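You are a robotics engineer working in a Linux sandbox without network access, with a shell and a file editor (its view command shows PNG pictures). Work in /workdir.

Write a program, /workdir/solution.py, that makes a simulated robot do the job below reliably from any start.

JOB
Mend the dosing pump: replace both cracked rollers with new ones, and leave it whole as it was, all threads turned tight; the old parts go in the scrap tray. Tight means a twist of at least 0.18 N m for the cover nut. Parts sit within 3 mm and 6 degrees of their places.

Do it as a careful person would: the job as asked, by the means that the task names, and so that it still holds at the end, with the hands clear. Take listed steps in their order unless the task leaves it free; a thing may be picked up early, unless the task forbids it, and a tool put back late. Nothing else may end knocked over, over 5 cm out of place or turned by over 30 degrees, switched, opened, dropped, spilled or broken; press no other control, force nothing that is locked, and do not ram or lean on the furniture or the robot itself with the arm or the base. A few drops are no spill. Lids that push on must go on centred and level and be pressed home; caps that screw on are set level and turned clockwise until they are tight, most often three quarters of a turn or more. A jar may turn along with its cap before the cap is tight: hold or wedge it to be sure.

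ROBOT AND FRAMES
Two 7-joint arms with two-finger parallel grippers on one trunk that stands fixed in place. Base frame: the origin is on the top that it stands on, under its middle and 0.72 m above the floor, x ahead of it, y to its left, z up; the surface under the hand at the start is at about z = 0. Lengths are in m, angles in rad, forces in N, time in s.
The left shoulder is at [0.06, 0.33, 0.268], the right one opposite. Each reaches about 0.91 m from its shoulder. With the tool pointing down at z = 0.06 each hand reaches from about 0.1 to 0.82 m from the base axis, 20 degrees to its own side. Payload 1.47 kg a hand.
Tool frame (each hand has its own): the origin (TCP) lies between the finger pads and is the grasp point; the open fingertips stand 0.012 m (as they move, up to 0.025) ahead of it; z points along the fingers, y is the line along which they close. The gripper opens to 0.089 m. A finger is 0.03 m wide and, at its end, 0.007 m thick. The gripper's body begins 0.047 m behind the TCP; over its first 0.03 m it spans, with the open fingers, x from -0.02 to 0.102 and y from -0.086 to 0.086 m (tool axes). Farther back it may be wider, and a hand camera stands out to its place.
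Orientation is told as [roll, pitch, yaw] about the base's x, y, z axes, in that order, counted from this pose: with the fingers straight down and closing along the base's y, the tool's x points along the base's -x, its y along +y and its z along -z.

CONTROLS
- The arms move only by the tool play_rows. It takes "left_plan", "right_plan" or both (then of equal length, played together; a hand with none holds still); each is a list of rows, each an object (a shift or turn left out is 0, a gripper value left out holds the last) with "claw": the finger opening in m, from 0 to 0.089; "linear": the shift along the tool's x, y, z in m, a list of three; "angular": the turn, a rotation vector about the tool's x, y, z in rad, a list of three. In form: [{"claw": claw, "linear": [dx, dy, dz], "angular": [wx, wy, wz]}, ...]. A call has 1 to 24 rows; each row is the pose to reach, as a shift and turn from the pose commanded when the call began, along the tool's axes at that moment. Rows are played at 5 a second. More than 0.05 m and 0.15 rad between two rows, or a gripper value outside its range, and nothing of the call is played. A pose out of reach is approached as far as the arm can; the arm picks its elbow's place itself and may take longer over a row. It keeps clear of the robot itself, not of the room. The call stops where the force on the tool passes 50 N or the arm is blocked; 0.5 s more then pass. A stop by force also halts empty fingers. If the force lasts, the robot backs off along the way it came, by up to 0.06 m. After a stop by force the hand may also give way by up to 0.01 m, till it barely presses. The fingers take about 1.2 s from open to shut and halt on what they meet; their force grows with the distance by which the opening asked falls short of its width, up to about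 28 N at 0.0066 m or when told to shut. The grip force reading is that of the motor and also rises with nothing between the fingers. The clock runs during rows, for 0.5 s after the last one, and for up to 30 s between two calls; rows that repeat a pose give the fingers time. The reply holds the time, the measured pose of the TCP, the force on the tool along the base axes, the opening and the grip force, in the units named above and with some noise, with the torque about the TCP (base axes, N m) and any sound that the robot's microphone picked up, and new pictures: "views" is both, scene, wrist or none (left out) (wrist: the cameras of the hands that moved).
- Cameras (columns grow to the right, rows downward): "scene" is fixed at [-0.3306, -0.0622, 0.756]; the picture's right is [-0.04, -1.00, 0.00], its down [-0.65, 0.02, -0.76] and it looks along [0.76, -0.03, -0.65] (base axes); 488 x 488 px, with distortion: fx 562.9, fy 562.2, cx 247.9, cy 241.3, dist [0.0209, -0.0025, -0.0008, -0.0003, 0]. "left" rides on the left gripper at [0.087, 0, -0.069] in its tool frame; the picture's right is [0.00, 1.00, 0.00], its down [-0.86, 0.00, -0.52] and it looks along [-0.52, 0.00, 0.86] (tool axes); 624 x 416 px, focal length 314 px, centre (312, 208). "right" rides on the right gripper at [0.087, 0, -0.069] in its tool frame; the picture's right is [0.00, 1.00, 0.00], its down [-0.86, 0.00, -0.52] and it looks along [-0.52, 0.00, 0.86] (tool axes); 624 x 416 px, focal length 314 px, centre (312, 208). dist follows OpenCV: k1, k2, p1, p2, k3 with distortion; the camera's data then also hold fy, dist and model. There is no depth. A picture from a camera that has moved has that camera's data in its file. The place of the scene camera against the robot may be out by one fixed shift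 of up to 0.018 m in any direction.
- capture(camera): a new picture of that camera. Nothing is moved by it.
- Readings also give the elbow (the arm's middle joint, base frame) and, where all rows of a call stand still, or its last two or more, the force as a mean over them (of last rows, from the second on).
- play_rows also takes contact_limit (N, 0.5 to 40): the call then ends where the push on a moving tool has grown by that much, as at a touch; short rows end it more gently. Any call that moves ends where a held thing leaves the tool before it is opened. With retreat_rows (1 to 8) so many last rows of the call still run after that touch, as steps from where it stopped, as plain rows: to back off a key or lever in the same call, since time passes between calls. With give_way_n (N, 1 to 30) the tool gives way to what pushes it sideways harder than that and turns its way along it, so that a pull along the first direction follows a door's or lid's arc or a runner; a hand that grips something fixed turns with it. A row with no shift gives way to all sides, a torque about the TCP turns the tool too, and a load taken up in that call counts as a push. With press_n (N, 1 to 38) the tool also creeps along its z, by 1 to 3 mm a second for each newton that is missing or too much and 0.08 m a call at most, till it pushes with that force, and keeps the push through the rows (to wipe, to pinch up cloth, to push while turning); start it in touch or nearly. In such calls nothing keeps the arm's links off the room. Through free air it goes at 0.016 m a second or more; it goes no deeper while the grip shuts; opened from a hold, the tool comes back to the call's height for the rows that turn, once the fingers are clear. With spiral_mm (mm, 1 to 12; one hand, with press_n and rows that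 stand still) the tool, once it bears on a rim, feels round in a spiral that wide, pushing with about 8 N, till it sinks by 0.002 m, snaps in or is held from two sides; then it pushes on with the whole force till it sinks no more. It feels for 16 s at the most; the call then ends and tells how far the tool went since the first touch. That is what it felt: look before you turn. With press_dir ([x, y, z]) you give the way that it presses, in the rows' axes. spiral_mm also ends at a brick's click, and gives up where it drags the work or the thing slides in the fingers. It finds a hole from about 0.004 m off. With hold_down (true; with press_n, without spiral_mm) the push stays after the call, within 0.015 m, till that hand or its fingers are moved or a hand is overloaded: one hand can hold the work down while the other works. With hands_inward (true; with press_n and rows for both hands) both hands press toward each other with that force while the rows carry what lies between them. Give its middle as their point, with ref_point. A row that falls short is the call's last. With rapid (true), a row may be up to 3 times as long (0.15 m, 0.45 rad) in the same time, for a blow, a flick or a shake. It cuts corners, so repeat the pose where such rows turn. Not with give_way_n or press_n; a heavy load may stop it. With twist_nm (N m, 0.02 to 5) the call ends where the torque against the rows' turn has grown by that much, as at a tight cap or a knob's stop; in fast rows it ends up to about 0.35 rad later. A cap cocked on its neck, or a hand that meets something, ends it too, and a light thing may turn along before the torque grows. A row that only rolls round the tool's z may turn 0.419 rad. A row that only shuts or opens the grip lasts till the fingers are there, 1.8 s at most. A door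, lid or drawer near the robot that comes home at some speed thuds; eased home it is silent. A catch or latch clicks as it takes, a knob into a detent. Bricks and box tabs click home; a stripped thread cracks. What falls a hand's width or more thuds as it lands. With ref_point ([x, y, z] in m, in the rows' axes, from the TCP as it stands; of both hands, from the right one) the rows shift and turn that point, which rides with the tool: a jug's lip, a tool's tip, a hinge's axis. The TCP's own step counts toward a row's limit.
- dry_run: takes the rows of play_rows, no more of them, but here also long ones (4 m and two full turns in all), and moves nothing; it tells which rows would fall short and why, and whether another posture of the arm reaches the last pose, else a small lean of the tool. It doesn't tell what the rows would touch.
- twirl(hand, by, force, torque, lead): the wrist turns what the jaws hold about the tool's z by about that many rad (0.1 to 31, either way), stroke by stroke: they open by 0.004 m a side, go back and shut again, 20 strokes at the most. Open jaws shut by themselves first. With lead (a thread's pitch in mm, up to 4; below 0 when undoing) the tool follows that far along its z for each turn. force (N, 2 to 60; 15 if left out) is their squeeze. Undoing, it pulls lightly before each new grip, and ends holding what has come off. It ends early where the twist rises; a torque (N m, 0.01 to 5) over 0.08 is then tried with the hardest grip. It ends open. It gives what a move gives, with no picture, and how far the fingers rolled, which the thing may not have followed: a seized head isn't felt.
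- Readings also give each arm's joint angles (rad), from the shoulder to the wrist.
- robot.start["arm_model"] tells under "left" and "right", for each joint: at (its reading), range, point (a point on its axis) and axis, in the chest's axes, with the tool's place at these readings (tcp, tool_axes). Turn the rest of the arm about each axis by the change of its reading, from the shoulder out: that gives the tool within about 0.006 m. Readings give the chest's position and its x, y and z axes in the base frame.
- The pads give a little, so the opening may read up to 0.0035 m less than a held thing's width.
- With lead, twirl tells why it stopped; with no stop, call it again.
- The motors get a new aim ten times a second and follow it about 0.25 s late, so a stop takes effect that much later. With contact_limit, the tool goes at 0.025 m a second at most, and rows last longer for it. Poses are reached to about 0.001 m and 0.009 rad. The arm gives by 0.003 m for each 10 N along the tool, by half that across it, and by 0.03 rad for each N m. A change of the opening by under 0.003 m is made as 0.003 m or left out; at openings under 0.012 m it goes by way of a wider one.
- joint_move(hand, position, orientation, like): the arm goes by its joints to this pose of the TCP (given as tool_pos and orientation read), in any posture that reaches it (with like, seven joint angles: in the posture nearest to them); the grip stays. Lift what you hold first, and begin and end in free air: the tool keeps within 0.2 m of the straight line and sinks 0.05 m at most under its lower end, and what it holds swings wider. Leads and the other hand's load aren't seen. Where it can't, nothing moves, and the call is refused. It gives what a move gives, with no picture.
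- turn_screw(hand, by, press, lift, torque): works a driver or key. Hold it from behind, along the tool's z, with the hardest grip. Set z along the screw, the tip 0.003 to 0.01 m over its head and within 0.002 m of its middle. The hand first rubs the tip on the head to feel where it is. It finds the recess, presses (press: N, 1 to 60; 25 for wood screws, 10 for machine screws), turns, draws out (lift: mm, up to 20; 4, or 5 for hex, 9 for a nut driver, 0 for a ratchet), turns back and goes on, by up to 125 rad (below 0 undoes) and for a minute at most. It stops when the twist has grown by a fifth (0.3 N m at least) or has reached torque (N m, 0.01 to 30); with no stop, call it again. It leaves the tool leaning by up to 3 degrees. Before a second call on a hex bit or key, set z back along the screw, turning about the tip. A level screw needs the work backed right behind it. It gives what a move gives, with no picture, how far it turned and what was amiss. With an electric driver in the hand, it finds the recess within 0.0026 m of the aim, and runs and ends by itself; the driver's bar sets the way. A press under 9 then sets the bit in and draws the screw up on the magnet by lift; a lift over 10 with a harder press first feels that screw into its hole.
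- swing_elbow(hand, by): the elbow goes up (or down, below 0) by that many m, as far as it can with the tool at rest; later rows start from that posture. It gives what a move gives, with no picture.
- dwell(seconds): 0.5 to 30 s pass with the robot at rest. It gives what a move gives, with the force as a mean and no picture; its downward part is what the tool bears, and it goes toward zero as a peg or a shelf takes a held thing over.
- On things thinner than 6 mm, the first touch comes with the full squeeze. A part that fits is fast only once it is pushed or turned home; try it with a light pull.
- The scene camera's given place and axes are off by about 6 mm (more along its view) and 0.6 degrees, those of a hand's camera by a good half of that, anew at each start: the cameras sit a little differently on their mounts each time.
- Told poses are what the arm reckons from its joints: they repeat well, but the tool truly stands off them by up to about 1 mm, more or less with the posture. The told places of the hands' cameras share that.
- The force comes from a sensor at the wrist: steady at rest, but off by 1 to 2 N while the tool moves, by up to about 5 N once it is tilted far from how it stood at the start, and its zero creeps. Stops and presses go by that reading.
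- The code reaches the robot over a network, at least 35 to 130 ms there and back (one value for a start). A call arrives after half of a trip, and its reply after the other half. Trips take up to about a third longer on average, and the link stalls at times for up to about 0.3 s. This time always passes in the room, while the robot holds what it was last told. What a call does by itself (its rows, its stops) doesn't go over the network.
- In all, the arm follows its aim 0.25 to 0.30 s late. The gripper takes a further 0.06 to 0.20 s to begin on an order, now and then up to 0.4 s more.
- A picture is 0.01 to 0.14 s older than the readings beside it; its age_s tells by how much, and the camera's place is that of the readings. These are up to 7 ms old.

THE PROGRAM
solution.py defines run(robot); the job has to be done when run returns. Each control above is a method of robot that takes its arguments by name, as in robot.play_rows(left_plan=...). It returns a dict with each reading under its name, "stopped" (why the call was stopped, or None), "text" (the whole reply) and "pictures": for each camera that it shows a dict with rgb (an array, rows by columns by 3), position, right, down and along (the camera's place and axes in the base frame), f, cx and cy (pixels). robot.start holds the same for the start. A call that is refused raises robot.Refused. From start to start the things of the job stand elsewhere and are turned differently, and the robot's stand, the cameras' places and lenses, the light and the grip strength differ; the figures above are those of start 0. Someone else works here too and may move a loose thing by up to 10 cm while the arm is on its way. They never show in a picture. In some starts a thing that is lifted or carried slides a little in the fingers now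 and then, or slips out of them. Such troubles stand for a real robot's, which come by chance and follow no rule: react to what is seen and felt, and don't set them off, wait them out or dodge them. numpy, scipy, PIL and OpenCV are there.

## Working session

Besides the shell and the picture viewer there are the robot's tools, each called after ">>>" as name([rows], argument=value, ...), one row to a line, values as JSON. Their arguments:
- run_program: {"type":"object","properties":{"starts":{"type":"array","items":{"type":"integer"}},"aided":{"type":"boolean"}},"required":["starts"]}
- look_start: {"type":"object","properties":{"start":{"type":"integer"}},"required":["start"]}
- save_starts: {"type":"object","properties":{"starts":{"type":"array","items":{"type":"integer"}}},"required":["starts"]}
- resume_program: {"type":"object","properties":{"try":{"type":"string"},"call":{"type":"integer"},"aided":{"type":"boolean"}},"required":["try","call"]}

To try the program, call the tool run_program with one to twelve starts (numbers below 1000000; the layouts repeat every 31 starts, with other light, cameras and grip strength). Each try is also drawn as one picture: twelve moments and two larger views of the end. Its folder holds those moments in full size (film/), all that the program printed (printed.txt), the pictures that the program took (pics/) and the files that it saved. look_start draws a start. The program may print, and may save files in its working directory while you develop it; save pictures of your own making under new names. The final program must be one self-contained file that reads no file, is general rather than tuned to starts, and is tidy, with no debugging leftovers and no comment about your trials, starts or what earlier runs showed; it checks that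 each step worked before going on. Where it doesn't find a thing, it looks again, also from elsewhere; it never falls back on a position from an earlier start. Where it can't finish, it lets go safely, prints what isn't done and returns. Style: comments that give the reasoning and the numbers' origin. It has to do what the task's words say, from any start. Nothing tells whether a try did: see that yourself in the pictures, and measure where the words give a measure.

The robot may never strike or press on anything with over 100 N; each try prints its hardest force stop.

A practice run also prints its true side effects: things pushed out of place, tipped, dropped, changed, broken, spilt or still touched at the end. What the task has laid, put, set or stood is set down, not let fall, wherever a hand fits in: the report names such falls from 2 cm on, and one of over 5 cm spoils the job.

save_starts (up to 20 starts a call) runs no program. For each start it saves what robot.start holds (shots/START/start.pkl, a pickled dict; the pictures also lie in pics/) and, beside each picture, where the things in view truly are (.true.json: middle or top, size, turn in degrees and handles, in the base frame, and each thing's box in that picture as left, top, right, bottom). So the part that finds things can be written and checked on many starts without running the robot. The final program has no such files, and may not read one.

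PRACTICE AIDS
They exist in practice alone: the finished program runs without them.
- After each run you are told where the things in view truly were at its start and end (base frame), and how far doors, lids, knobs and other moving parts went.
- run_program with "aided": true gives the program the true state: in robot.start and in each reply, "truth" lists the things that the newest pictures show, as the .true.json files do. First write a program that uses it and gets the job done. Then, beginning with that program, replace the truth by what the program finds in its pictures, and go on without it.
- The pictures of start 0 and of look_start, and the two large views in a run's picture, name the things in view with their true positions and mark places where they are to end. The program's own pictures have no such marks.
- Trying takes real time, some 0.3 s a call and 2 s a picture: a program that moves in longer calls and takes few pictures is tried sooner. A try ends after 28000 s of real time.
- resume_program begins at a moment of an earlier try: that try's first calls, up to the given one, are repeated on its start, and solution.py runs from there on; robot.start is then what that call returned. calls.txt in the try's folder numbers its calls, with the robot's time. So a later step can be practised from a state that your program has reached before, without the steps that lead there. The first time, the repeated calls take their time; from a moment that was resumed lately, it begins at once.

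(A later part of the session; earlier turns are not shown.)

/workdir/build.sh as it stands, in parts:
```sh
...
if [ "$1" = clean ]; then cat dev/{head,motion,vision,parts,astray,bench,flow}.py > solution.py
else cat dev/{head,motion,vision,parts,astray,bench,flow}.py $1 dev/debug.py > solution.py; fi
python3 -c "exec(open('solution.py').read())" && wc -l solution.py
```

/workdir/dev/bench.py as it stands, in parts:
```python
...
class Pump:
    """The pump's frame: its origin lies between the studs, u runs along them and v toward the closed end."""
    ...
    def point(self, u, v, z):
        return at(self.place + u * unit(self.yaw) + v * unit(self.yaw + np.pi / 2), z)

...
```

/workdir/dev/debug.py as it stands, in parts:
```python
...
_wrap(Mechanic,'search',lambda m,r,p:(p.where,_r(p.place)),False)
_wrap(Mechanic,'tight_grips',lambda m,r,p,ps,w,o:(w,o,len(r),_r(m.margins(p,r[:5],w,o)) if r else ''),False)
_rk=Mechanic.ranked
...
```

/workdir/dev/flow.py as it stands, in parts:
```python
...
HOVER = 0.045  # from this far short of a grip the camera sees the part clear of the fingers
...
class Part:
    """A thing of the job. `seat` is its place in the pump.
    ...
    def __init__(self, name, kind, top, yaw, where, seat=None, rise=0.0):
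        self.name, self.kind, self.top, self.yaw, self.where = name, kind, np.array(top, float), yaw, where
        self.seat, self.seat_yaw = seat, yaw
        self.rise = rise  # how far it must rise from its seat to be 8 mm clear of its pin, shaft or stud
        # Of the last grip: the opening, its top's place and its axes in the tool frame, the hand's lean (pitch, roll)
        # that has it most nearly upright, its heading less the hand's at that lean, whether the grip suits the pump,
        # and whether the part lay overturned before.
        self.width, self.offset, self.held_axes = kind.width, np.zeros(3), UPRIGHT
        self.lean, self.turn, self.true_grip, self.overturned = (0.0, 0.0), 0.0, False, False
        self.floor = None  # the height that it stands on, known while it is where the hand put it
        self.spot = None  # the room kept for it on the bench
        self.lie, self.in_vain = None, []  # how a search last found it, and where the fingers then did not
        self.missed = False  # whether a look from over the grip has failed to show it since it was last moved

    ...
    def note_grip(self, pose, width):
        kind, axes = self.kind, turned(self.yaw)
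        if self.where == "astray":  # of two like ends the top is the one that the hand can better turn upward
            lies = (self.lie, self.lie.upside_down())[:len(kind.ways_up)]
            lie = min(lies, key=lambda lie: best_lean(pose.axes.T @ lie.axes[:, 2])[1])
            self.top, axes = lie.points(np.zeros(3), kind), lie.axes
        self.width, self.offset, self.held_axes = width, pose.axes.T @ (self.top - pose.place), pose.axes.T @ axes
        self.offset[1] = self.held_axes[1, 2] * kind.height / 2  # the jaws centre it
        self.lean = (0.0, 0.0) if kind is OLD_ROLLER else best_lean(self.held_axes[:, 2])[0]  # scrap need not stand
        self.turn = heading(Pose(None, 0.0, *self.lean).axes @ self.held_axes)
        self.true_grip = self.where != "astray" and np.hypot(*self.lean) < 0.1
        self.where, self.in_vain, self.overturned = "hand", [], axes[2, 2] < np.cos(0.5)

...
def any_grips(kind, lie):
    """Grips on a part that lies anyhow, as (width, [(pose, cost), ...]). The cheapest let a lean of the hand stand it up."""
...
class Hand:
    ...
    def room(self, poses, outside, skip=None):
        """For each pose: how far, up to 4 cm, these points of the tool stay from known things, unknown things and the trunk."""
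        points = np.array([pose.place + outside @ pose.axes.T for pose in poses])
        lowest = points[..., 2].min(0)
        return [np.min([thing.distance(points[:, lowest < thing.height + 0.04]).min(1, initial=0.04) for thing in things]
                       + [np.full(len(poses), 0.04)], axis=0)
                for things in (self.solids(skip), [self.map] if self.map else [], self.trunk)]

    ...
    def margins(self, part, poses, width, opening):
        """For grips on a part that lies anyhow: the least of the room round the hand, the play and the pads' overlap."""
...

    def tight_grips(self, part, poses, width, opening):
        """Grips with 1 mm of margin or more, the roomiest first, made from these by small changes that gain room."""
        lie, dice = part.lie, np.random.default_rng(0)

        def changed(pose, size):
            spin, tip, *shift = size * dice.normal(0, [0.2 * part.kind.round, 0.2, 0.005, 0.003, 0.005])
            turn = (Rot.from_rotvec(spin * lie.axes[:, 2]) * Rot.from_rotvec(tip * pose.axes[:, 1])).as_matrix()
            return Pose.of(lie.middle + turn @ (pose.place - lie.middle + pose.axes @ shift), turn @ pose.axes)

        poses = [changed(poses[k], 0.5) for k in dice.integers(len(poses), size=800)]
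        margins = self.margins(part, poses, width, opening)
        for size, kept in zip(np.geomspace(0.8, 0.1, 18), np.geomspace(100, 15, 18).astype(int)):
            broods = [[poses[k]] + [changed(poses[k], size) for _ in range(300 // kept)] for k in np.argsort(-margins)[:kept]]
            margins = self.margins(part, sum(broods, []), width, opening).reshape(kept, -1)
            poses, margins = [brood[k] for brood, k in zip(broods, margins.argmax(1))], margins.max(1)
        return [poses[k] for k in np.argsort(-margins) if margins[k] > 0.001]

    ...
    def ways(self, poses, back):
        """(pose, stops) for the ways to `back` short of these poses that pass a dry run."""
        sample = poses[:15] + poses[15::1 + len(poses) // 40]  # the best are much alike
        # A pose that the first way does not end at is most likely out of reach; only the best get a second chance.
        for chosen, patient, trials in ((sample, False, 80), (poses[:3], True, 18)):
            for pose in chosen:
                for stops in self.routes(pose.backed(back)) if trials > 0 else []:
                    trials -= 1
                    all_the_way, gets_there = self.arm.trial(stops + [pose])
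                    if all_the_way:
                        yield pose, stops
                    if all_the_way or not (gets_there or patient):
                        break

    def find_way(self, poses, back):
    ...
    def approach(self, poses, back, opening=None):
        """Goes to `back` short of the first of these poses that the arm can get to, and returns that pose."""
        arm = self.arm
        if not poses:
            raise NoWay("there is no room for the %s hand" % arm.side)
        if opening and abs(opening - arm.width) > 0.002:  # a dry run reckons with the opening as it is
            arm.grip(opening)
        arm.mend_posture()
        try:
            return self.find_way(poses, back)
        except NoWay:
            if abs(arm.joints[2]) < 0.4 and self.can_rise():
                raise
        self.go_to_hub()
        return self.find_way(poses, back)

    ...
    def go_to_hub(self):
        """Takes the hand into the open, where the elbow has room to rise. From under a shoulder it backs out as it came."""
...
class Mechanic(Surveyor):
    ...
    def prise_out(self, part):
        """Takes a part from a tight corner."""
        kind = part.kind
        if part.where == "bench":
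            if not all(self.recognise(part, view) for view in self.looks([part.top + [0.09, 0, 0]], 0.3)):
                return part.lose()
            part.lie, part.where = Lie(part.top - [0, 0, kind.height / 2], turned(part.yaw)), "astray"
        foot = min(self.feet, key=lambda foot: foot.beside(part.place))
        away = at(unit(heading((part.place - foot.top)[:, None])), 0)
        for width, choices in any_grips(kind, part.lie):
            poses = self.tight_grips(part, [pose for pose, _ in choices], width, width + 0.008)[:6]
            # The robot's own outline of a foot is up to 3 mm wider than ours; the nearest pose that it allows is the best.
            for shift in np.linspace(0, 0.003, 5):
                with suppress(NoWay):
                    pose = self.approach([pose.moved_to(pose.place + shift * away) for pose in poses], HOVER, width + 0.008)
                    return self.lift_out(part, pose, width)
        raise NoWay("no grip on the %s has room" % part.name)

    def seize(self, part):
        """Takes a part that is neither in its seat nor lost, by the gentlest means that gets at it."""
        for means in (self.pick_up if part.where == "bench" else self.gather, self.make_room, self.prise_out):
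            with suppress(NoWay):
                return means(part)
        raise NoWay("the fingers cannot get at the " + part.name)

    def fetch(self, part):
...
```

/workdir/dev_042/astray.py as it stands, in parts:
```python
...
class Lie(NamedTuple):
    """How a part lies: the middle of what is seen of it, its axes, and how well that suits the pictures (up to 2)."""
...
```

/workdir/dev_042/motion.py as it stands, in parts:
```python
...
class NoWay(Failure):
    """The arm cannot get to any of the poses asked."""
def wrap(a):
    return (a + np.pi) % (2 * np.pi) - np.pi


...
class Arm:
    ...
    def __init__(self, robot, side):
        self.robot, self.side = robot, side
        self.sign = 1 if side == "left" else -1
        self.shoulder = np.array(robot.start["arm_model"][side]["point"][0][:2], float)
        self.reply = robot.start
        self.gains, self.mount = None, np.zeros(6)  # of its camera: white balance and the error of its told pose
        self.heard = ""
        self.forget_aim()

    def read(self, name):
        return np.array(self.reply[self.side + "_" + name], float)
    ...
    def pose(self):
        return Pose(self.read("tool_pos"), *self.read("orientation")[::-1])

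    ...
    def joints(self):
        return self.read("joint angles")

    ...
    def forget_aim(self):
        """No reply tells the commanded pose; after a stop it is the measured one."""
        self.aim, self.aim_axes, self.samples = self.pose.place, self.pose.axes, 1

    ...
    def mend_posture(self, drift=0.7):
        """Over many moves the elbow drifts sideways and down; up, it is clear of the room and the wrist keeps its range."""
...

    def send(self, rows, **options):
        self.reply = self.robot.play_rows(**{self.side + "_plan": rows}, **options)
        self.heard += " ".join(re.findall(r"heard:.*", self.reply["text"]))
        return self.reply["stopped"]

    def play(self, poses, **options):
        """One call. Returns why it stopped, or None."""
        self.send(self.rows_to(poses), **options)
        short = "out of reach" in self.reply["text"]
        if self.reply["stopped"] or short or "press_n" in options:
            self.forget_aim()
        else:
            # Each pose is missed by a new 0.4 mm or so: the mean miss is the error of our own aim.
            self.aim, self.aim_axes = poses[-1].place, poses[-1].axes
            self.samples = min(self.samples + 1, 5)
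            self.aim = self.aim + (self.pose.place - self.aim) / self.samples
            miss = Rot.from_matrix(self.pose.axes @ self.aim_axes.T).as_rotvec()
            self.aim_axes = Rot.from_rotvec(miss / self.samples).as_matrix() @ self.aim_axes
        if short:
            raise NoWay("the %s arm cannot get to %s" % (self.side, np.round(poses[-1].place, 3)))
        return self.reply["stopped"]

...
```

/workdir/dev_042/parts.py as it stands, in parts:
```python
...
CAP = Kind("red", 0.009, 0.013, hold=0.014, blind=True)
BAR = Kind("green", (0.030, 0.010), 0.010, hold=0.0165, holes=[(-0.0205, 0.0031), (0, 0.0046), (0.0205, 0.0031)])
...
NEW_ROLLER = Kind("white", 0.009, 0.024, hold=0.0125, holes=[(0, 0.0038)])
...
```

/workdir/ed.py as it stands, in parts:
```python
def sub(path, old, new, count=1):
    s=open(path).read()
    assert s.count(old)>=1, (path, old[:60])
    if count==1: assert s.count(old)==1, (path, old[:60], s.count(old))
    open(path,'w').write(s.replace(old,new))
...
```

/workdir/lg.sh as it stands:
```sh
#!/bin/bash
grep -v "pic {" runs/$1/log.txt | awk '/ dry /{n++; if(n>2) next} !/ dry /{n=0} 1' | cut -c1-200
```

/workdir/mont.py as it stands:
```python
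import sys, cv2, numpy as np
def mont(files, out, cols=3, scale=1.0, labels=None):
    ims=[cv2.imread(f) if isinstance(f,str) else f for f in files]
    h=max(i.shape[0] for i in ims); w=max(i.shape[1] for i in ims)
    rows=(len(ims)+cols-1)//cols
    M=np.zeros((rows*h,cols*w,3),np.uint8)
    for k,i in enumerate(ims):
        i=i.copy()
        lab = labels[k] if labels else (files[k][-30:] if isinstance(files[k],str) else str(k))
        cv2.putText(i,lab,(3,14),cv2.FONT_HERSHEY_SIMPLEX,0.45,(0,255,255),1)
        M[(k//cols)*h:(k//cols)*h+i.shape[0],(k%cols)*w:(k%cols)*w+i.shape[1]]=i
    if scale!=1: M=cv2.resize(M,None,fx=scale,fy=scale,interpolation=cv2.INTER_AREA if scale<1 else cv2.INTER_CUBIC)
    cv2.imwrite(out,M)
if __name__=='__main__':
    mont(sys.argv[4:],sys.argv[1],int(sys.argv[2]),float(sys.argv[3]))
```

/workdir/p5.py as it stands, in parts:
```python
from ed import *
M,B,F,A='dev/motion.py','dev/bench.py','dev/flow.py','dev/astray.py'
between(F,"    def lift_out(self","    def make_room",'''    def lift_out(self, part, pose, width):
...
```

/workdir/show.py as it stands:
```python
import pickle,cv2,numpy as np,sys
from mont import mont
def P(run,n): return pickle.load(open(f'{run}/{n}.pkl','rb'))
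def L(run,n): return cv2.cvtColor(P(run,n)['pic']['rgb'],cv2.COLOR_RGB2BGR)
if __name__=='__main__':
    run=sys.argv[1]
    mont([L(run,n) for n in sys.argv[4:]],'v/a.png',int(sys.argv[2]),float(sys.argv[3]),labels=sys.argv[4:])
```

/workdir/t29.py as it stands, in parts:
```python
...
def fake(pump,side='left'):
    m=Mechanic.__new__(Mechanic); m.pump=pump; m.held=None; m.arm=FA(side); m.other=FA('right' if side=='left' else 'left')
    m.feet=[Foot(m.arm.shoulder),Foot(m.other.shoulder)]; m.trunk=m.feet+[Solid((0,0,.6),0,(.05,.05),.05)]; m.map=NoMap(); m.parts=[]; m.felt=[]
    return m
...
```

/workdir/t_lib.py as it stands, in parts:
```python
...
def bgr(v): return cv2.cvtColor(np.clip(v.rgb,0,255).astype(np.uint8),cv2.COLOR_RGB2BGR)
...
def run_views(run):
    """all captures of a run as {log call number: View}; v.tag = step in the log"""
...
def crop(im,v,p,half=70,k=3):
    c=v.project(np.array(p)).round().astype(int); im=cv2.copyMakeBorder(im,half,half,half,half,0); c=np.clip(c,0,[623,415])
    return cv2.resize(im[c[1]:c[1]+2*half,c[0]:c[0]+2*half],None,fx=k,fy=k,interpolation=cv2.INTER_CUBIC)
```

```bash
cd /workdir; ./lg.sh 044_start218 | grep -n -A40 "scrap cracked" | cut -c1-230 | head -90
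```

```text
215:[277 580s] scrap cracked roller
216-[277 580s]   ranked 49 of 180 0.8 s
217-[279 584s]   approach -> ([90.0, 125.0, 44.0], 120, 0.0, 0.0, 'room', [9.0, 40.0, 40.0], 'q', [1.0, -1.0, 0.4, 3.0, 0.4, 1.2, 0.1])
218-[280 584s]   seen scrap [-3.6, 1.4, 0.0] 0.78 err [3.2, 0.6, -0.0] tilt 0 dyaw -0
219-[282 588s]    play_rows {'contact_limit': 3} stopped in row 10 (left hand): the force on the tool changed by as much as  [] p [90.3, 124.8, 44.0] F [0.0, 0.2, 0.7] w 0.0179
220-[282 588s]   lower -> (15.9, 'F', [0.0, 0.2, 0.7])
221-[285 591s]   seen shows [-0.0, 0.2, 0.0] 0.49 err [0.2, -0.1, -0.1] tilt 0 dyaw -0
222-[285 591s] take_out cracked roller
223-[287 595s]   approach -> ([172.0, -121.0, 90.0], 90, 0.0, 0.0, 'room', [-6.0, 40.0, 40.0], 'q', [0.9, 0.1, 0.4, 2.2, -0.1, 0.8, -0.2])
224-[288 597s]   lower -> (-0.6, 'F', [0.2, -0.3, -0.1])
225-[289 599s]   close_on -> ([0.2, 0.0, 11.9], 'err [82.0, -245.8, 46.0] tilt 0 dyaw -30', 0.0179)
226:[290 601s] scrap cracked roller
227-[290 601s]   ranked 29 of 180 1.0 s
228-[291 601s]   dry 14 : row 14 (row 14: the arm would meet the robot's body; short by 0.005 m and 0.0 rad; another posture of the arm reaches the last pose)
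229-[293 606s]   approach -> ([54.0, 136.0, 43.0], 30, 0.0, 0.0, 'room', [5.0, 40.0, 25.0], 'q', [1.4, -1.1, 0.2, 3.0, 0.2, 1.2, -1.2])
230-[294 606s]   seen scrap [2.9, 3.1, 0.0] 0.83 err [3.2, 0.6, -0.0] tilt 0 dyaw -0
231-[296 609s]    play_rows {'contact_limit': 3} None ["left hand out of reach, approached as far as the arm can: row 2 (row 2: the arm would meet the robot's body; short by 0.007 m and 0.0 rad)"] p [54.6
232-[296 609s]  FAIL scrap the left arm cannot get to [0.054 0.136 0.027]
233-Trying again: the left arm cannot get to [0.054 0.136 0.027]
234:[296 609s] scrap cracked roller
235-[296 609s]   ranked 29 of 180 0.8 s
236-[297 609s]   dry 9 : row 9 (row 9: the arm would meet the robot's body; short by 0.032 m and 0.0 rad; another posture of the arm reaches the last pose)
237-[298 609s]   dry 15 : row 14 (row 14: the arm would meet the robot's body; short by 0.024 m and 0.0 rad; another posture of the arm reaches the last pose)
238-[359 627s]    swing_elbow [0.583, -0.314, 0.363, 2.131, 0.117, 1.312, -0.11]
239-[359 627s]    swing_elbow {'hand': 'left', 'by': 0.15} None ['left hand out of reach, approached as far as the arm can: row 1'] p [270.3, -0.3, 299.4] F [0.2, -0.1, -0.1] w 0.0173
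240-[361 632s]   approach -> ([54.0, 136.0, 43.0], 30, 0.0, 0.0, 'room', [5.0, 40.0, 25.0], 'q', [1.3, -1.1, 0.3, 3.0, 0.3, 1.2, -1.3])
241-[362 632s]   seen scrap [3.0, 3.2, 0.0] 0.83 err [3.2, 0.6, -0.0] tilt 0 dyaw -0
242-[364 634s]    play_rows {'contact_limit': 3} None ["left hand out of reach, approached as far as the arm can: row 1 (row 1: the arm would meet the robot's body; short by 0.003 m and 0.0 rad)"] p [53.8
243-[364 634s]  FAIL scrap the left arm cannot get to [0.054 0.136 0.027]
244-Trying again: the left arm cannot get to [0.054 0.136 0.027]
245:[364 634s] scrap cracked roller
246-[364 634s]   ranked 29 of 180 0.7 s
247-[365 634s]   dry 9 : row 9 (row 9: the arm would meet the robot's body; short by 0.034 m and 0.0 rad; another posture of the arm reaches the last pose)
248-[366 634s]   dry 15 : row 14 (row 14: the arm would meet the robot's body; short by 0.024 m and 0.0 rad; another posture of the arm reaches the last pose)
249-[427 652s]    swing_elbow [0.564, -0.316, 0.382, 2.133, 0.119, 1.309, -0.108]
250-[427 652s]    swing_elbow {'hand': 'left', 'by': 0.15} None ['left hand out of reach, approached as far as the arm can: row 1'] p [270.2, -1.0, 299.2] F [0.1, -0.3, -0.2] w 0.0173
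251-[429 656s]   approach -> ([54.0, 136.0, 43.0], 30, 0.0, 0.0, 'room', [5.0, 40.0, 25.0], 'q', [1.3, -1.1, 0.3, 3.0, 0.3, 1.2, -1.3])
252-[430 656s]   seen scrap [3.0, 3.0, 0.0] 0.83 err [3.2, 0.6, -0.0] tilt 0 dyaw -0
253-[432 659s]    play_rows {'contact_limit': 3} None ["left hand out of reach, approached as far as the arm can: row 2 (row 2: the arm would meet the robot's body; short by 0.006 m and 0.0 rad)"] p [53.5
254-[432 659s]  FAIL scrap the left arm cannot get to [0.054 0.136 0.027]
255-Trying again: the left arm cannot get to [0.054 0.136 0.027]
256:[432 659s] scrap cracked roller
257-[432 659s]   ranked 29 of 180 0.8 s
258-[433 659s]   dry 9 : row 9 (row 9: the arm would meet the robot's body; short by 0.035 m and 0.0 rad; another posture of the arm reaches the last pose)
259-[434 659s]   dry 15 : row 14 (row 14: the arm would meet the robot's body; short by 0.029 m and 0.0 rad; another posture of the arm reaches the last pose)
260-[499 678s]    swing_elbow [0.574, -0.328, 0.372, 2.14, 0.117, 1.307, -0.108]
261-[499 678s]    swing_elbow {'hand': 'left', 'by': 0.15} None ['left hand out of reach, approached as far as the arm can: row 1'] p [269.8, 0.7, 300.5] F [0.3, -0.3, -0.4] w 0.0173
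262-[501 683s]   approach -> ([54.0, 136.0, 43.0], 30, 0.0, 0.0, 'room', [5.0, 40.0, 25.0], 'q', [1.3, -1.1, 0.3, 3.0, 0.3, 1.2, -1.3])
263-[502 683s]   seen scrap [2.9, 2.9, 0.0] 0.85 err [3.2, 0.6, -0.0] tilt 0 dyaw -0
264-[504 686s]    play_rows {'contact_limit': 3} None ["left hand out of reach, approached as far as the arm can: row 2 (row 2: the arm would meet the robot's body; short by 0.007 m and 0.0 rad)"] p [53.2
265-[504 686s]  FAIL scrap the left arm cannot get to [0.054 0.136 0.027]
266-Trying again: the left arm cannot get to [0.054 0.136 0.027]
267:[504 686s] scrap cracked roller
268-[504 686s]   ranked 29 of 180 0.9 s
269-[505 686s]   dry 9 : row 9 (row 9: the arm would meet the robot's body; short by 0.035 m and 0.0 rad; another posture of the arm reaches the last pose)
270-[506 686s]   dry 15 : row 14 (row 14: the arm would meet the robot's body; short by 0.029 m and 0.0 rad; another posture of the arm reaches the last pose)
271-[571 704s]    swing_elbow [0.583, -0.323, 0.363, 2.138, 0.119, 1.309, -0.108]
272-[571 704s]    swing_elbow {'hand': 'left', 'by': 0.15} None ['left hand out of reach, approached as far as the arm can: row 1'] p [269.8, 0.8, 300.0] F [0.3, -0.6, -0.3] w 0.0173
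273-[573 709s]   approach -> ([54.0, 136.0, 43.0], 30, 0.0, 0.0, 'room', [5.0, 40.0, 25.0], 'q', [1.3, -1.1, 0.3, 3.0, 0.3, 1.2, -1.3])
274-[574 709s]   seen scrap [2.9, 3.2, 0.0] 0.83 err [3.2, 0.6, -0.0] tilt 0 dyaw -0
275-[576 712s]    play_rows {'contact_limit': 3} None ["left hand out of reach, approached as far as the arm can: row 2 (row 2: the arm would meet the robot's body; short by 0.007 m and 0.0 rad)"] p [53.8
276-[576 712s]  FAIL scrap the left arm cannot get to [0.054 0.136 0.027]
277-Stopped: the left arm cannot get to [0.054 0.136 0.027]
278-Not done: discard cracked roller, fit new roller, fit new roller, fit rotor bar, fit rotor cap, fit cover, fit nut, fit nut
279-[576 712s] leave
280-[576 712s] lay_aside cracked roller
281-[576 712s]   free_spots -> [([285.0, -35.0], 0), ([240.0, -255.0], 0), ([275.0, -140.0], 0)]
282-[576 712s]   ranked 307 of 360 1.9 s
283-[578 718s]   approach -> ([285.0, -35.0, 36.0], 80, 0.0, 0.0, 'room', [15.0, 40.0, 40.0], 'q', [0.7, 0.2, 0.3, 2.4, -0.1, 0.6, -0.6])
284-[579 720s]    play_rows {'contact_limit': 3} stopped in row 9 (left hand): the force on the tool changed by as much as w [] p [285.5, -35.0, 31.1] F [-0.1, 0.2, 0.7] w 0.0173
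285-[579 720s]   lower -> (11.2, 'F', [-0.1, 0.2, 0.7])
286-[583 726s]   approach -> ([285.0, -35.0, 300.0], 80, (-0.0), (0.0), 'room', [40.0, 40.0, 40.0], 'q', [0.7, -0.2, 0.3, 2.0, 0.1, 1.3, -0.8])
```

```bash
cd /workdir; ./lg.sh 044_start256 | grep -A70 "TESTDROP new" | cut -c1-230 | head -90
```

```text
[283 534s]   TESTDROP new roller z 190.5
[284 538s]    play_rows {} test drop [] p [272.5, -130.3, 129.8] F [0.3, 0.1, 0.1] w 0.0
[284 538s]  FAIL put_in the new roller slipped out of the fingers
Trying again: the new roller slipped out of the fingers
[284 538s] search new roller
[287 545s]   approach -> ([363.0, -130.0, 300.0], 0, 0.45, 0.0, 'room', [40.0, 40.0, 40.0], 'q', [0.6, 0.6, 0.4, 1.1, 0.1, 1.8, -2.2])
[288 545s]   suspects -> [([244.0, -170.0, 63.0], (1.58)), ([117.0, -304.0, 16.0], (0.88)), ([327.0, -149.0, 63.0], (0.87)), ([119.0, -344.0, 24.0], (0.74))]
[288 545s]   ranked 70 of 108 0.2 s
[290 556s]   approach -> ([253.0, -163.0, 156.0], 40, 0, 0.0, 'room', [16.0, 40.0, 40.0], 'q', [0.8, 0.3, 0.4, 1.9, -0.1, 1.0, -1.1])
[291 556s]   ranked 28 of 44 0.1 s
[293 560s]   approach -> ([238.0, -160.0, 156.0], 120, 0, 0.0, 'room', [35.0, 40.0, 40.0], 'q', [0.9, 0.3, 0.3, 1.9, -0.1, 1.0, 0.2])
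[294 560s]   ranked 19 of 28 0.1 s
[296 563s]   approach -> ([233.0, -174.0, 156.0], -160, 0, 0.0, 'room', [15.0, 40.0, 40.0], 'q', [1.1, 0.3, 0.2, 1.9, -0.1, 1.0, 1.6])
[297 563s]   examine -> (3, [246.0, -169.0, 63.0], 'tilt', 71, 'merit', (1.21), 'err [0.1, 0.7, -15.8] tilt 113 dyaw -52')
[300 573s]   approach -> ([272.0, -130.0, 300.0], 0, 0.45, 0.0, 'room', [40.0, 40.0, 40.0], 'q', [0.9, 0.3, 0.1, 1.5, 0.3, 1.6, -2.2])
[301 573s]   suspects -> [([245.0, -170.0, 63.0], (1.7)), ([63.0, -261.0, 84.0], (1.01)), ([276.0, -213.0, 63.0], (1.01)), ([242.0, -134.0, 63.0], (0.93))]
[301 573s]   ranked 19 of 108 0.1 s
[303 584s]   approach -> ([138.0, -234.0, 133.0], 20, 0.9, 0.0, 'room', [23.0, 40.0, 24.0], 'q', [1.0, 0.5, 0.2, 1.8, 0.9, 1.1, -2.2])
[304 584s]   ranked 6 of 44 0.1 s
[305 584s]   dry 14 : row 8, 9, 10, 11, 12, 13, 14 (row 8: joint 5, 7 at its end (1 is at the shoulder); short by 0.014 m and 0.192 rad; another posture of the arm reaches the last pos
[306 584s]   dry 15 : row 8, 9, 10, 11, 12, 13, 14, 15 (row 8: joint 5 at its end (1 is at the shoulder); short by 0.015 m and 0.244 rad; another posture of the arm reaches the last po
[324 601s]   approach -> ([-13.0, -234.0, 133.0], 160, 0.9, 0.0, 'room', [40.0, 40.0, 20.0], 'q', [1.3, 0.7, 0.9, 1.8, -1.4, 1.6, 2.4])
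[325 601s]   ranked 0 of 16 0.0 s
[325 601s]   examine -> (2, [80.0, -221.0, 165.0], 'tilt', 90, 'merit', (0.94), 'err [-166.1, -51.0, 86.5] tilt 113 dyaw -52')
[325 601s]   ranked 61 of 108 0.2 s
[326 604s]    swing_elbow [1.297, 0.733, 0.916, 1.766, -1.412, 1.583, 2.354]
[326 604s]    swing_elbow {'hand': 'left', 'by': 0.15} None ['left hand out of reach, approached as far as the arm can: row 1'] p [-12.2, -233.2, 133.0] F [0.5, 0.3, 0.2] w 0.0399
[327 604s]   dry 11 : row 3, 4, 5, 6, 7, 8, 9, 10, 11 (row 3: the arm would meet the robot's body; short by 0.007 m and 0.017 rad; another posture of the arm reaches the last pose)
[328 604s]   dry 11 : row 4, 5, 6, 7, 8, 9, 10, 11 (row 4: the arm would meet the robot's body; short by 0.046 m and 0.157 rad; another posture of the arm reaches the last pose)
[342 608s]   approach -> ([236.0, -180.0, 142.0], 140, 0.45, 0.0, 'room', [15.0, 40.0, 40.0], 'q', [0.1, 0.5, 1.3, 2.2, -1.2, 0.8, 1.4])
[343 608s]   ranked 0 of 0 0.0 s
[343 608s]   examine -> (3, [278.0, -210.0, 66.0], 'tilt', 68, 'merit', (0.56), 'err [32.5, -40.2, -13.4] tilt 113 dyaw -52')
[343 608s]   ranked 75 of 108 0.2 s
[344 611s]    swing_elbow [0.407, 0.257, 0.899, 2.208, -0.916, 0.559, 1.3]
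[344 611s]    swing_elbow {'hand': 'left', 'by': 0.15} None ['left hand out of reach, approached as far as the arm can: row 1'] p [236.3, -179.4, 141.9] F [0.2, 0.6, 0.2] w 0.0399
[346 614s]   approach -> ([230.0, -134.0, 156.0], -180, 0, 0.0, 'room', [19.0, 40.0, 40.0], 'q', [0.3, 0.3, 0.9, 2.0, -0.3, 1.0, 1.4])
[347 614s]   ranked 29 of 44 0.1 s
[348 616s]    swing_elbow [0.733, 0.187, 0.508, 2.056, -0.108, 0.93, 1.297]
[348 616s]    swing_elbow {'hand': 'left', 'by': 0.15} None ['left hand out of reach, approached as far as the arm can: row 1'] p [230.0, -133.9, 155.9] F [0.2, 0.0, 0.0] w 0.0399
[350 620s]   approach -> ([244.0, -122.0, 156.0], 80, 0, 0.0, 'room', [20.0, 40.0, 40.0], 'q', [0.6, 0.2, 0.6, 2.1, -0.1, 0.9, -0.5])
[351 620s]   ranked 18 of 24 0.1 s
[353 624s]   approach -> ([254.0, -134.0, 156.0], 0, 0, 0.0, 'room', [16.0, 40.0, 40.0], 'q', [0.5, 0.3, 0.8, 2.0, -0.2, 0.9, -1.8])
[354 624s]   examine -> (3, [243.0, -131.0, 54.0], 'tilt', 84, 'merit', (0.71), 'err [-3.3, 39.0, -25.4] tilt 113 dyaw -52')
[354 624s]   search -> ('astray', [246.1, -169.3, 63.2])
[354 624s] gather new roller
[354 624s]   ranked 0 of 648 4.1 s
[354 624s]   ranked 0 of 648 3.8 s
[354 624s]   ranked 0 of 108 0.6 s
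[354 624s]   ranked 0 of 108 0.5 s
[354 624s]  FAIL gather no grip on the new roller has room
[354 624s] make_room new roller
[354 624s]  FAIL make_room nothing loose is in the way of the new roller
[354 624s] prise_out new roller
[354 624s]   tight_grips -> ((0.018), (0.026), 0, '')
[354 624s]   tight_grips -> ((0.024), (0.032), 0, '')
[354 624s]  FAIL prise_out no grip on the new roller has room
[354 624s] fetch new roller
[358 661s]    swing_elbow [0.361, -0.36, 0.548, 2.136, 0.194, 1.316, -0.169]
[358 661s]    swing_elbow {'hand': 'left', 'by': 0.15} None ['left hand out of reach, approached as far as the arm can: row 1'] p [269.8, -0.4, 300.0] F [0.3, 0.1, -0.3] w 0.0399
[358 661s] park
[359 665s]   park -> ('left', [330.7, 598.8, 431.8], [-0.237, -0.302, -0.426, 1.728, -0.124, 1.688, -0.044])
[360 669s]    joint_move [-0.756, -0.274, -0.023, 1.742, -0.007, 1.676, 0.009]
[360 669s] gather new roller
[360 669s]   ranked 0 of 648 3.8 s
[360 669s]   ranked 0 of 648 3.9 s
[360 669s]   ranked 0 of 108 0.5 s
[360 669s]   ranked 0 of 108 0.5 s
[360 669s]  FAIL gather no grip on the new roller has room
[360 669s] make_room new roller
[360 669s]  FAIL make_room nothing loose is in the way of the new roller
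[360 669s] prise_out new roller
```

```bash
cd /workdir; cat > t43.py <<'EOF'
from t_lib import *
pump,V=run_views('044_start256')
print(list(V))
ims=[crop(bgr(V[n]),V[n],[.246,-.169,.063],110,2) for n in (291,294,297)]
cv2.imwrite('v/a.png',np.hstack(ims))
EOF
python3 t43.py
```

```text
[5, 11, 15, 20, 23, 135, 138, 141, 144, 167, 171, 175, 178, 203, 207, 210, 213, 223, 228, 233, 237, 241, 244, 253, 258, 262, 265, 276, 279, 288, 291, 294, 297, 301, 304, 325, 343, 347, 351, 354]
```

View /workdir/v/a.png

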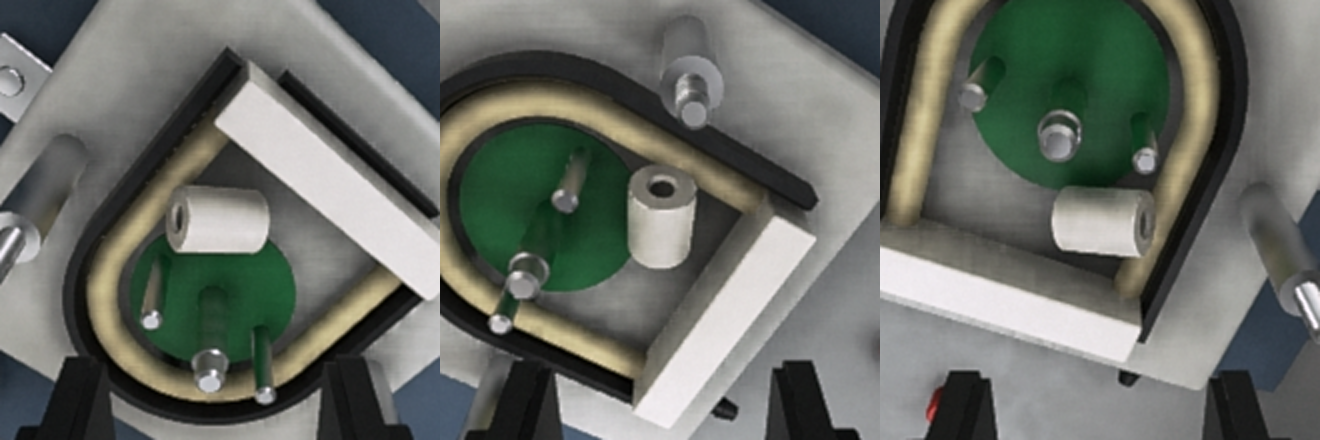

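```bash
cd /workdir; ./lg.sh 044_start251 | awk -F'[][ ]' '$2>118 && $2<150' | cut -c1-230 | head -40; echo; ./lg.sh 044_start258 | awk -F'[][ ]' '$2>420 && $2<440' | cut -c1-230; ls runs/044_start251; grep -i "moved\|someone" runs/044_start251/*.txt | head
```

```text
[120 237s] take_out cover
[123 242s]   approach -> ([363.0, -202.0, 137.0], 45, 0.0, 0.0, 'room', [3.0, 40.0, 40.0], 'q', [0.8, 0.5, 0.3, 1.5, -0.2, 1.2, -1.2])
[124 244s]   lower -> (-0.5, 'F', [-0.5, 0.4, -0.1])
[125 245s]   close_on -> ([0.1, -0.0, 11.3], 'err [1.3, 1.6, 0.0] tilt 0 dyaw -0', 0.012)
[126 249s] lay_aside cover
[126 249s]   free_spots -> [([125.0, -180.0], 75), ([125.0, -180.0], 60), ([125.0, -180.0], 165)]
[126 249s]   ranked 62 of 64 0.3 s
[128 255s]   approach -> ([95.0, -155.0, 86.0], 60, 0.0, 0.0, 'room', [40.0, 40.0, 8.0], 'q', [0.3, 1.6, 1.8, 2.0, -1.5, 1.8, 0.2])
[129 257s]    play_rows {'contact_limit': 3} stopped in row 7 (left hand): the force on the tool changed by as much as w [] p [94.7, -155.1, 88.8] F [-0.5, 0.1, -1.6] w 0.012
[129 257s]   lower -> (19.0, 'F', [-0.5, 0.1, -1.6])
[131 260s] take_out rotor cap
[133 262s]    swing_elbow [0.236, 0.944, 1.541, 2.037, -1.004, 1.283, 0.08]
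[134 262s]   dry 11 : row 3, 4, 5, 6, 7, 8, 9, 10, 11 (row 3: the arm would meet the other arm; short by 0.047 m and 0.209 rad; another posture of the arm reaches the last pose)
[136 266s]   approach -> ([370.0, -195.0, 115.0], -45, 0.0, 0.0, 'room', [6.0, 40.0, 40.0], 'q', [0.2, 1.2, 1.6, 1.4, -1.2, 1.6, -2.3])
[137 269s]   lower -> (-0.4, 'F', [-0.4, 0.0, 0.4])
[138 270s]   close_on -> ([-0.2, -0.0, 13.9], 'err [1.4, 1.7, 0.0] tilt 0 dyaw -0', 0.018)
[139 272s]    play_rows {'contact_limit': 25} None ['heard: pop'] p [370.2, -194.9, 135.2] F [-0.5, 0.1, 0.6] w 0.018
[139 272s] lay_aside rotor cap
[139 272s]   free_spots -> [([455.0, -115.0], 0), ([430.0, -90.0], 0), ([205.0, -215.0], 0)]
[139 272s]   ranked 230 of 360 2.4 s
[140 277s]    swing_elbow [0.923, 0.56, 0.145, 1.548, -0.089, 1.035, -2.84]
[142 280s]   approach -> ([205.0, -215.0, 27.0], -20, 0.0, 0.0, 'room', [22.0, 40.0, 40.0], 'q', [1.2, 0.5, 0.2, 1.8, -0.1, 0.8, -2.1])
[143 282s]    play_rows {'contact_limit': 3} stopped in row 8 (left hand): the force on the tool changed by as much as w [] p [205.0, -215.8, 26.7] F [-0.6, -0.2, 0.7] w 0.018
[143 282s]   lower -> (15.8, 'F', [-0.6, -0.2, 0.7])
[145 284s] take_out rotor bar
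[149 292s]   approach -> ([370.0, -195.0, 104.0], 135, 0.0, 0.0, 'room', [7.0, 40.0, 40.0], 'q', [1.3, 0.6, -0.3, 1.5, 0.2, 1.1, 0.2])

[421 737s]   ranked 18 of 24 0.0 s
[423 741s]   approach -> ([118.0, 34.0, 278.0], 160, 0, 0.0, 'room', [40.0, 40.0, 16.0], 'q', [0.9, -0.7, 0.4, 2.4, 0.2, 1.4, 0.8])
[424 741s]   examine -> (3, [104.0, 37.0, 119.0], 'tilt', 179, 'merit', (1.58), 'err [0.1, 0.7, -8.6] tilt 180 dyaw 6')
[424 741s]   search -> ('astray', [104.1, 36.7, 119.4])
[424 741s] gather nut
[424 741s]   ranked 330 of 2520 6.7 s
[427 753s]   approach -> ([108.0, 33.0, 143.0], 137, (-0.55), (-0.01), 'room', [4.0, 40.0, 21.0], 'q', [0.9, -0.0, 0.3, 2.2, 0.2, 1.5, 0.4])
[428 756s]   lower -> (0.2, 'F', [-0.9, -0.8, 1.0])
[431 760s] lay_aside nut
[431 760s]   free_spots -> [([285.0, 95.0], 0), ([285.0, -20.0], 0), ([155.0, -90.0], 0)]
[431 760s]   ranked 131 of 360 3.2 s
[434 771s]   approach -> ([286.0, 118.0, 30.0], 60, 1.0, -0.5, 'room', [25.0, 40.0, 40.0], 'q', [1.1, -1.7, -2.3, 2.9, -1.5, 0.7, -1.4])
[435 773s]    play_rows {'contact_limit': 3} stopped in row 5 (left hand): the force on the tool changed by as much as w [] p [285.2, 131.5, 32.4] F [1.6, 0.2, 2.2] w 0.0255
[435 773s]   lower -> (20.3, 'F', [1.6, 0.2, 2.2])
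[437 775s] search nut
[438 780s]    joint_move [-0.311, -0.525, 1.103, 2.885, 0.799, 0.677, -0.562]
calls.txt
film
film.png
log.txt
pics
printed.txt
solution.py
```

```bash
cd /workdir; cat > t45.py <<'EOF'
import glob,re,numpy as np
R=[]
for f in sorted(glob.glob('runs/0[234]*/log.txt')):
    if int(f[5:8])<26: continue
    prev=None; tag=''
    for l in open(f):
        if l.startswith('[') and l.split('] ')[1][0]!=' ': tag=l.split('] ')[1].strip()
        if 'approach ->' in l:
            try: t=eval(l.split('->')[1])
            except Exception: continue
            q=t[-1]; R.append((f[5:-8],l.split()[0],t[0],t[1],t[2],t[3],q,tag,prev)); prev=q[2]
print(len(R))
ez=lambda q:0.268+0.297*np.cos(q[1])
b=[r for r in R if ez(r[6])<0.36]
print(len(b))
for r in b: print(r[0],r[1],[int(x) for x in r[2]],r[3],r[4],r[5],r[6],r[7],'prev',r[8],'%.2f'%ez(r[6]))
EOF
python3 t45.py | cut -c1-170 | head -90
```

```text
3529
26
026_start160 [214 [249, -411, 168] -83 0.0 0.0 [0.5, -1.3, -0.7, 2.8, -0.7, 1.6, -1.4] search cover prev -0.2 0.35
026_start165 [8 [151, 39, 190] -135 0.0 0.0 [-0.1, -1.3, 1.0, 2.6, 1.0, 1.6, 1.2] measure_pump prev -0.5 0.35
026_start169 [50 [180, -320, 32] -40 0.9 0.0 [1.1, -1.5, -1.7, 2.6, -0.8, 1.7, -1.9] pick_up new roller prev 1.1 0.29
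028_start218 [453 [138, -135, 181] 120 0 0.0 [0.2, -1.4, 0.8, 2.8, 0.8, 1.6, 1.4] search new roller prev 0.3 0.32
028_start233 [198 [228, -293, 37] -170 0.0 0.0 [0.8, -1.4, -1.0, 3.2, -1.0, 1.4, 0.7] pick_up new roller prev 0.2 0.32
028_start233 [207 [526, -325, 37] -160 0.0 0.0 [1.9, -1.4, -1.5, 2.1, -1.4, 1.5, 0.5] lay_aside new roller prev -1.0 0.32
028_start238 [271 [155, -526, 189] -140 0 0.0 [-0.1, -1.4, -0.8, 2.8, -0.8, 1.6, -1.0] search new roller prev -0.3 0.32
028_start238 [314 [301, -187, 360] 0 0.45 0.0 [2.6, -1.6, -0.7, 1.9, -0.6, 2.4, -1.2] search new roller prev 0.5 0.26
028_start238 [317 [123, -545, 154] -120 0.45 0.0 [0.1, -2.0, -1.1, 2.5, -0.9, 2.1, -1.3] search new roller prev -0.7 0.14
028_start238 [332 [50, -535, 109] -140 0.45 0.0 [-0.5, -1.6, -1.3, 2.7, -0.9, 1.7, -1.6] search new roller prev 0.6 0.26
028_start238 [899 [108, -105, 237] -160 0 0.0 [0.2, -1.3, 0.7, 2.6, 0.7, 1.7, 0.2] search new roller prev 0.5 0.35
031_start258 [12 [149, 38, 190] -135 0.0 0.0 [-0.2, -1.4, 1.0, 2.5, 1.0, 1.7, 1.1] measure_pump prev -0.2 0.32
031_start261 [435 [356, 133, 300] 0 0.45 0.0 [2.6, -1.5, -0.9, 1.8, -0.8, 2.2, -1.5] search nut prev -0.4 0.29
037_start218 [174 [126, 151, 42] 120 0.0 0.0 [2.3, -1.6, -0.9, 2.9, -0.9, 1.7, 1.0] scrap cracked roller prev 0.1 0.26
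037_start271 [230 [265, -362, 92] -60 0.45 0.0 [0.9, -1.6, -1.4, 2.7, -1.0, 1.7, -1.5] search new roller prev 0.7 0.26
037_start271 [248 [88, -491, 182] -100 0.9 0.0 [0.1, -1.7, -1.3, 2.4, -0.5, 2.1, -1.7] search new roller prev 0.4 0.23
043_start218 [177 [126, 151, 43] -60 0.0 0.0 [2.1, -1.5, -0.8, 2.9, -0.8, 1.6, -2.2] scrap cracked roller prev 0.6 0.29
043_start258 [14 [149, 39, 190] -135 0.0 0.0 [-0.2, -1.4, 1.0, 2.5, 1.0, 1.7, 1.1] measure_pump prev -0.2 0.32
043_start280 [184 [121, 151, 43] -60 0.0 0.0 [2.2, -1.5, -0.8, 2.9, -0.8, 1.6, -2.2] scrap cracked roller prev 0.6 0.29
044_start218 [159 [352, 198, 300] 0 0.45 0.0 [2.3, -1.4, -1.0, 1.9, -0.7, 2.2, -1.7] search nut prev -0.3 0.32
044_start251 [128 [95, -155, 86] 60 0.0 0.0 [0.3, 1.6, 1.8, 2.0, -1.5, 1.8, 0.2] lay_aside cover prev 0.3 0.26
044_start253 [215 [245, -191, 106] 100 0 0.0 [-0.4, -1.3, 1.1, 2.9, 1.0, 1.4, 1.2] search new roller prev -2.1 0.35
044_start256 [232 [373, 249, 300] 0 0.45 0.0 [2.2, -1.4, -1.0, 1.9, -0.7, 2.2, -1.8] search cracked roller prev -0.3 0.32
044_start258 [14 [149, 39, 190] -135 0.0 0.0 [-0.2, -1.4, 1.0, 2.5, 1.0, 1.7, 1.1] measure_pump prev -0.2 0.32
044_start258 [434 [286, 118, 30] 60 1.0 -0.5 [1.1, -1.7, -2.3, 2.9, -1.5, 0.7, -1.4] lay_aside nut prev 0.3 0.23
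044_start304 [359 [149, 26, 26] 80 1.0 0.0 [1.9, -1.4, -2.4, 2.9, -2.4, 0.2, -0.0] lay_aside new roller prev 0.6 0.32
```

```bash
cd /workdir; cat dset.py | head -20; cat > t46.py <<'EOF'
from t29 import *
m=fake(Pump((0.26,-0.15),-np.pi/2)); P=m.pump
def best(part,plays=(0.008,0.003)):
    out=[]
    for play in plays:
        b=-1
        for width,choices in any_grips(part.kind,part.lie):
            poses=[p for p,_ in choices]
            mm=m.margins
            m.margins=lambda *a: mm(*a)+0.01
            R=m.tight_grips(part,poses,width,width+play); del m.margins
            if R: b=max(b,m.margins(part,R[:1],width,width+play)[0])
        out.append(round(b*1000,1))
    return out
part=Part('new roller',NEW_ROLLER,(0,0,0),0,'astray'); m.parts=[part]
part.lie=Lie(np.array([.2461,-.1693,.0632]),Rot.from_euler('xz',[np.radians(71),np.radians(-19)]).as_matrix())
t=time.time(); print('256',best(part),time.time()-t)
for u,v,yaw in ((0,-.028,0),(0,-.016,0),(0.012,-.02,90),(0,.025,0),(0.012,-0.005,90)):
    part.lie=Lie(P.point(u,v,.060+.002*(v>-.015)),Rot.from_euler('xz',[np.pi/2,P.yaw+np.radians(yaw+90)]).as_matrix()); print('roller lying',u,v,yaw,best(part))
cap=Part('cap',CAP,(0,0,0),0,'astray'); m.parts=[cap,Part('bar',BAR,P.point(0,.01,.087),P.yaw,'pump')]+[Part('r',NEW_ROLLER,P.point(s*.0205,.01,.077),0,'pump') for s in (-1,1)]
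for u,v in ((0,-.028),(0,-.015),(0.018,-.028),(0,.028)):
    cap.lie=Lie(P.point(u,v,.0575),np.eye(3)); print('cap',u,v,best(cap))
EOF
timeout 560 python3 t46.py
```

```text
from t_lib import *
exec(open('dev/flow.py').read())
KINDS={'nut':NUT,'cover':COVER,'rotor cap':CAP,'rotor bar':BAR,'cracked roller':OLD_ROLLER,'new roller':NEW_ROLLER,'scrap tray':TRAY}
def samples(pat='02[56]'):
    out=[]
    for f in sorted(glob.glob('runs/%s_start*/data.pkl'%pat)):
        for k,d in enumerate(pickle.load(open(f,'rb'))):
            vs=[]
            for dd in d['views']:
                v=View.__new__(View); v.__dict__.update(dd); v.soft,v.light=blurred(v.rgb,0.7),v.rgb.mean(2); vs.append(v)
            d['views']=vs; d['id']=f.split('start')[1].split('/')[0]+'.%d'%k; d['kind']=KINDS[d['name']]
            if d['truth']: d['c']=np.array(d['truth']['centre']); out.append(d)
    return out
def gam(im,g=.7): return np.clip((im/255.)**g*255,0,255).astype(np.uint8)
if __name__=='__main__':
    S=samples(); print(len(S))
    ims=[];lab=[]
    for d in S:
        if d['name'] in sys.argv[1].split(',') and len(d['views'])==4:
            for v in d['views'][:3]:
```

```bash
cd /workdir; (OMP_NUM_THREADS=1 timeout 200 python3 -u t46.py 2>&1 | head -20)
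```

```text
256 [np.float64(-0.2), np.float64(0.2)] 123.13131165504456
```

```bash
cd /workdir; cat > e_3.py <<'EOF'
from ed import *
# places where the arm fell short
sub('dev/motion.py','''        self.heard = ""
        self.forget_aim()
''','''        self.heard = ""
        self.unreached = []  # poses that it has fallen short of, whatever a dry run had said
        self.forget_aim()
''')
sub('dev/motion.py','''        if short:
            raise NoWay("the %s arm cannot get to''','''        if short:
            self.unreached.append(poses[-1])
            raise NoWay("the %s arm cannot get to''')
sub('dev/motion.py','''    def send(self, rows, **options):''','''    def setbacks(self, pose):
        """How often the arm has fallen short over or under this pose; with the same turn of the hand it counts twice."""
        return sum(1 + (abs(wrap(pose.yaw - other.yaw)) < 0.3) for other in self.unreached
                   if np.linalg.norm((pose.place - other.place)[:2]) < 0.012)

    def send(self, rows, **options):''')
sub('dev/flow.py','''        sample = poses[:15] + poses[15::1 + len(poses) // 40]  # the best are much alike
''','''        poses = sorted(poses, key=self.arm.setbacks)
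        sample = poses[:15] + poses[15::1 + len(poses) // 40]  # the best are much alike
''')
sub('dev/flow.py','''        arm.mend_posture()
        try:
            return self.find_way(poses, back)
''','''        arm.mend_posture()
        if abs(arm.joints[2]) > 1.2:  # the elbow has had no room to rise, and would sweep along the bench
            with suppress(NoWay):
                self.go_to_hub()
        try:
            return self.find_way(poses, back)
''')
# last resort grips
sub('dev/flow.py','''    def tight_grips(self, part, poses, width, opening):
        """Grips with 1 mm of margin or more, the roomiest first, made from these by small changes that gain room."""''','''    def tight_grips(self, part, poses, width, opening, least):
        """Grips with at least that margin, the roomiest first, made from these by small changes that gain room."""''')
sub('dev/flow.py','if margins[k] > 0.001]','if margins[k] > least]')
sub('dev/flow.py','''        """Takes a part from a tight corner."""
        kind = part.kind
''','''        """Takes a part from a tight corner; if neither hand has found room, with fingers that squeeze past what is beside it."""
        kind = part.kind
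        play, least = (0.008, 0.001) if part.defeats < 2 else (0.005, -0.0025)
''')
sub('dev/flow.py','''width, width + 0.008)[:6]''','''width, width + play, least)[:6]''')
sub('dev/flow.py','''for pose in poses], HOVER, width + 0.008)''','''for pose in poses], HOVER, width + play)''')
sub('dev/flow.py','''                return means(part)
        raise NoWay''','''                return means(part)
        part.defeats += 1
        raise NoWay''')
sub('dev/flow.py','''        self.missed = False  # whether a look''','''        self.defeats = 0  # how often a hand has found no room for a grip on it since it was last held
        self.missed = False  # whether a look''')
sub('dev/flow.py','''        self.where, self.in_vain, self.overturned = "hand", [], axes''','''        self.where, self.in_vain, self.defeats, self.overturned = "hand", [], 0, axes''')
sub('dev/debug.py','lambda m,r,p,ps,w,o:','lambda m,r,p,ps,w,o,l:')
EOF
python3 e_3.py; cat > dev/drop2.py <<'EOF'
GUARD_N,GUARD_S=1300,2400
def DROP(part,n,rnd): return n<=2 and rnd.random()<0.2
EOF
./build.sh dev/drop2.py
```

```text
2200 solution.py
```

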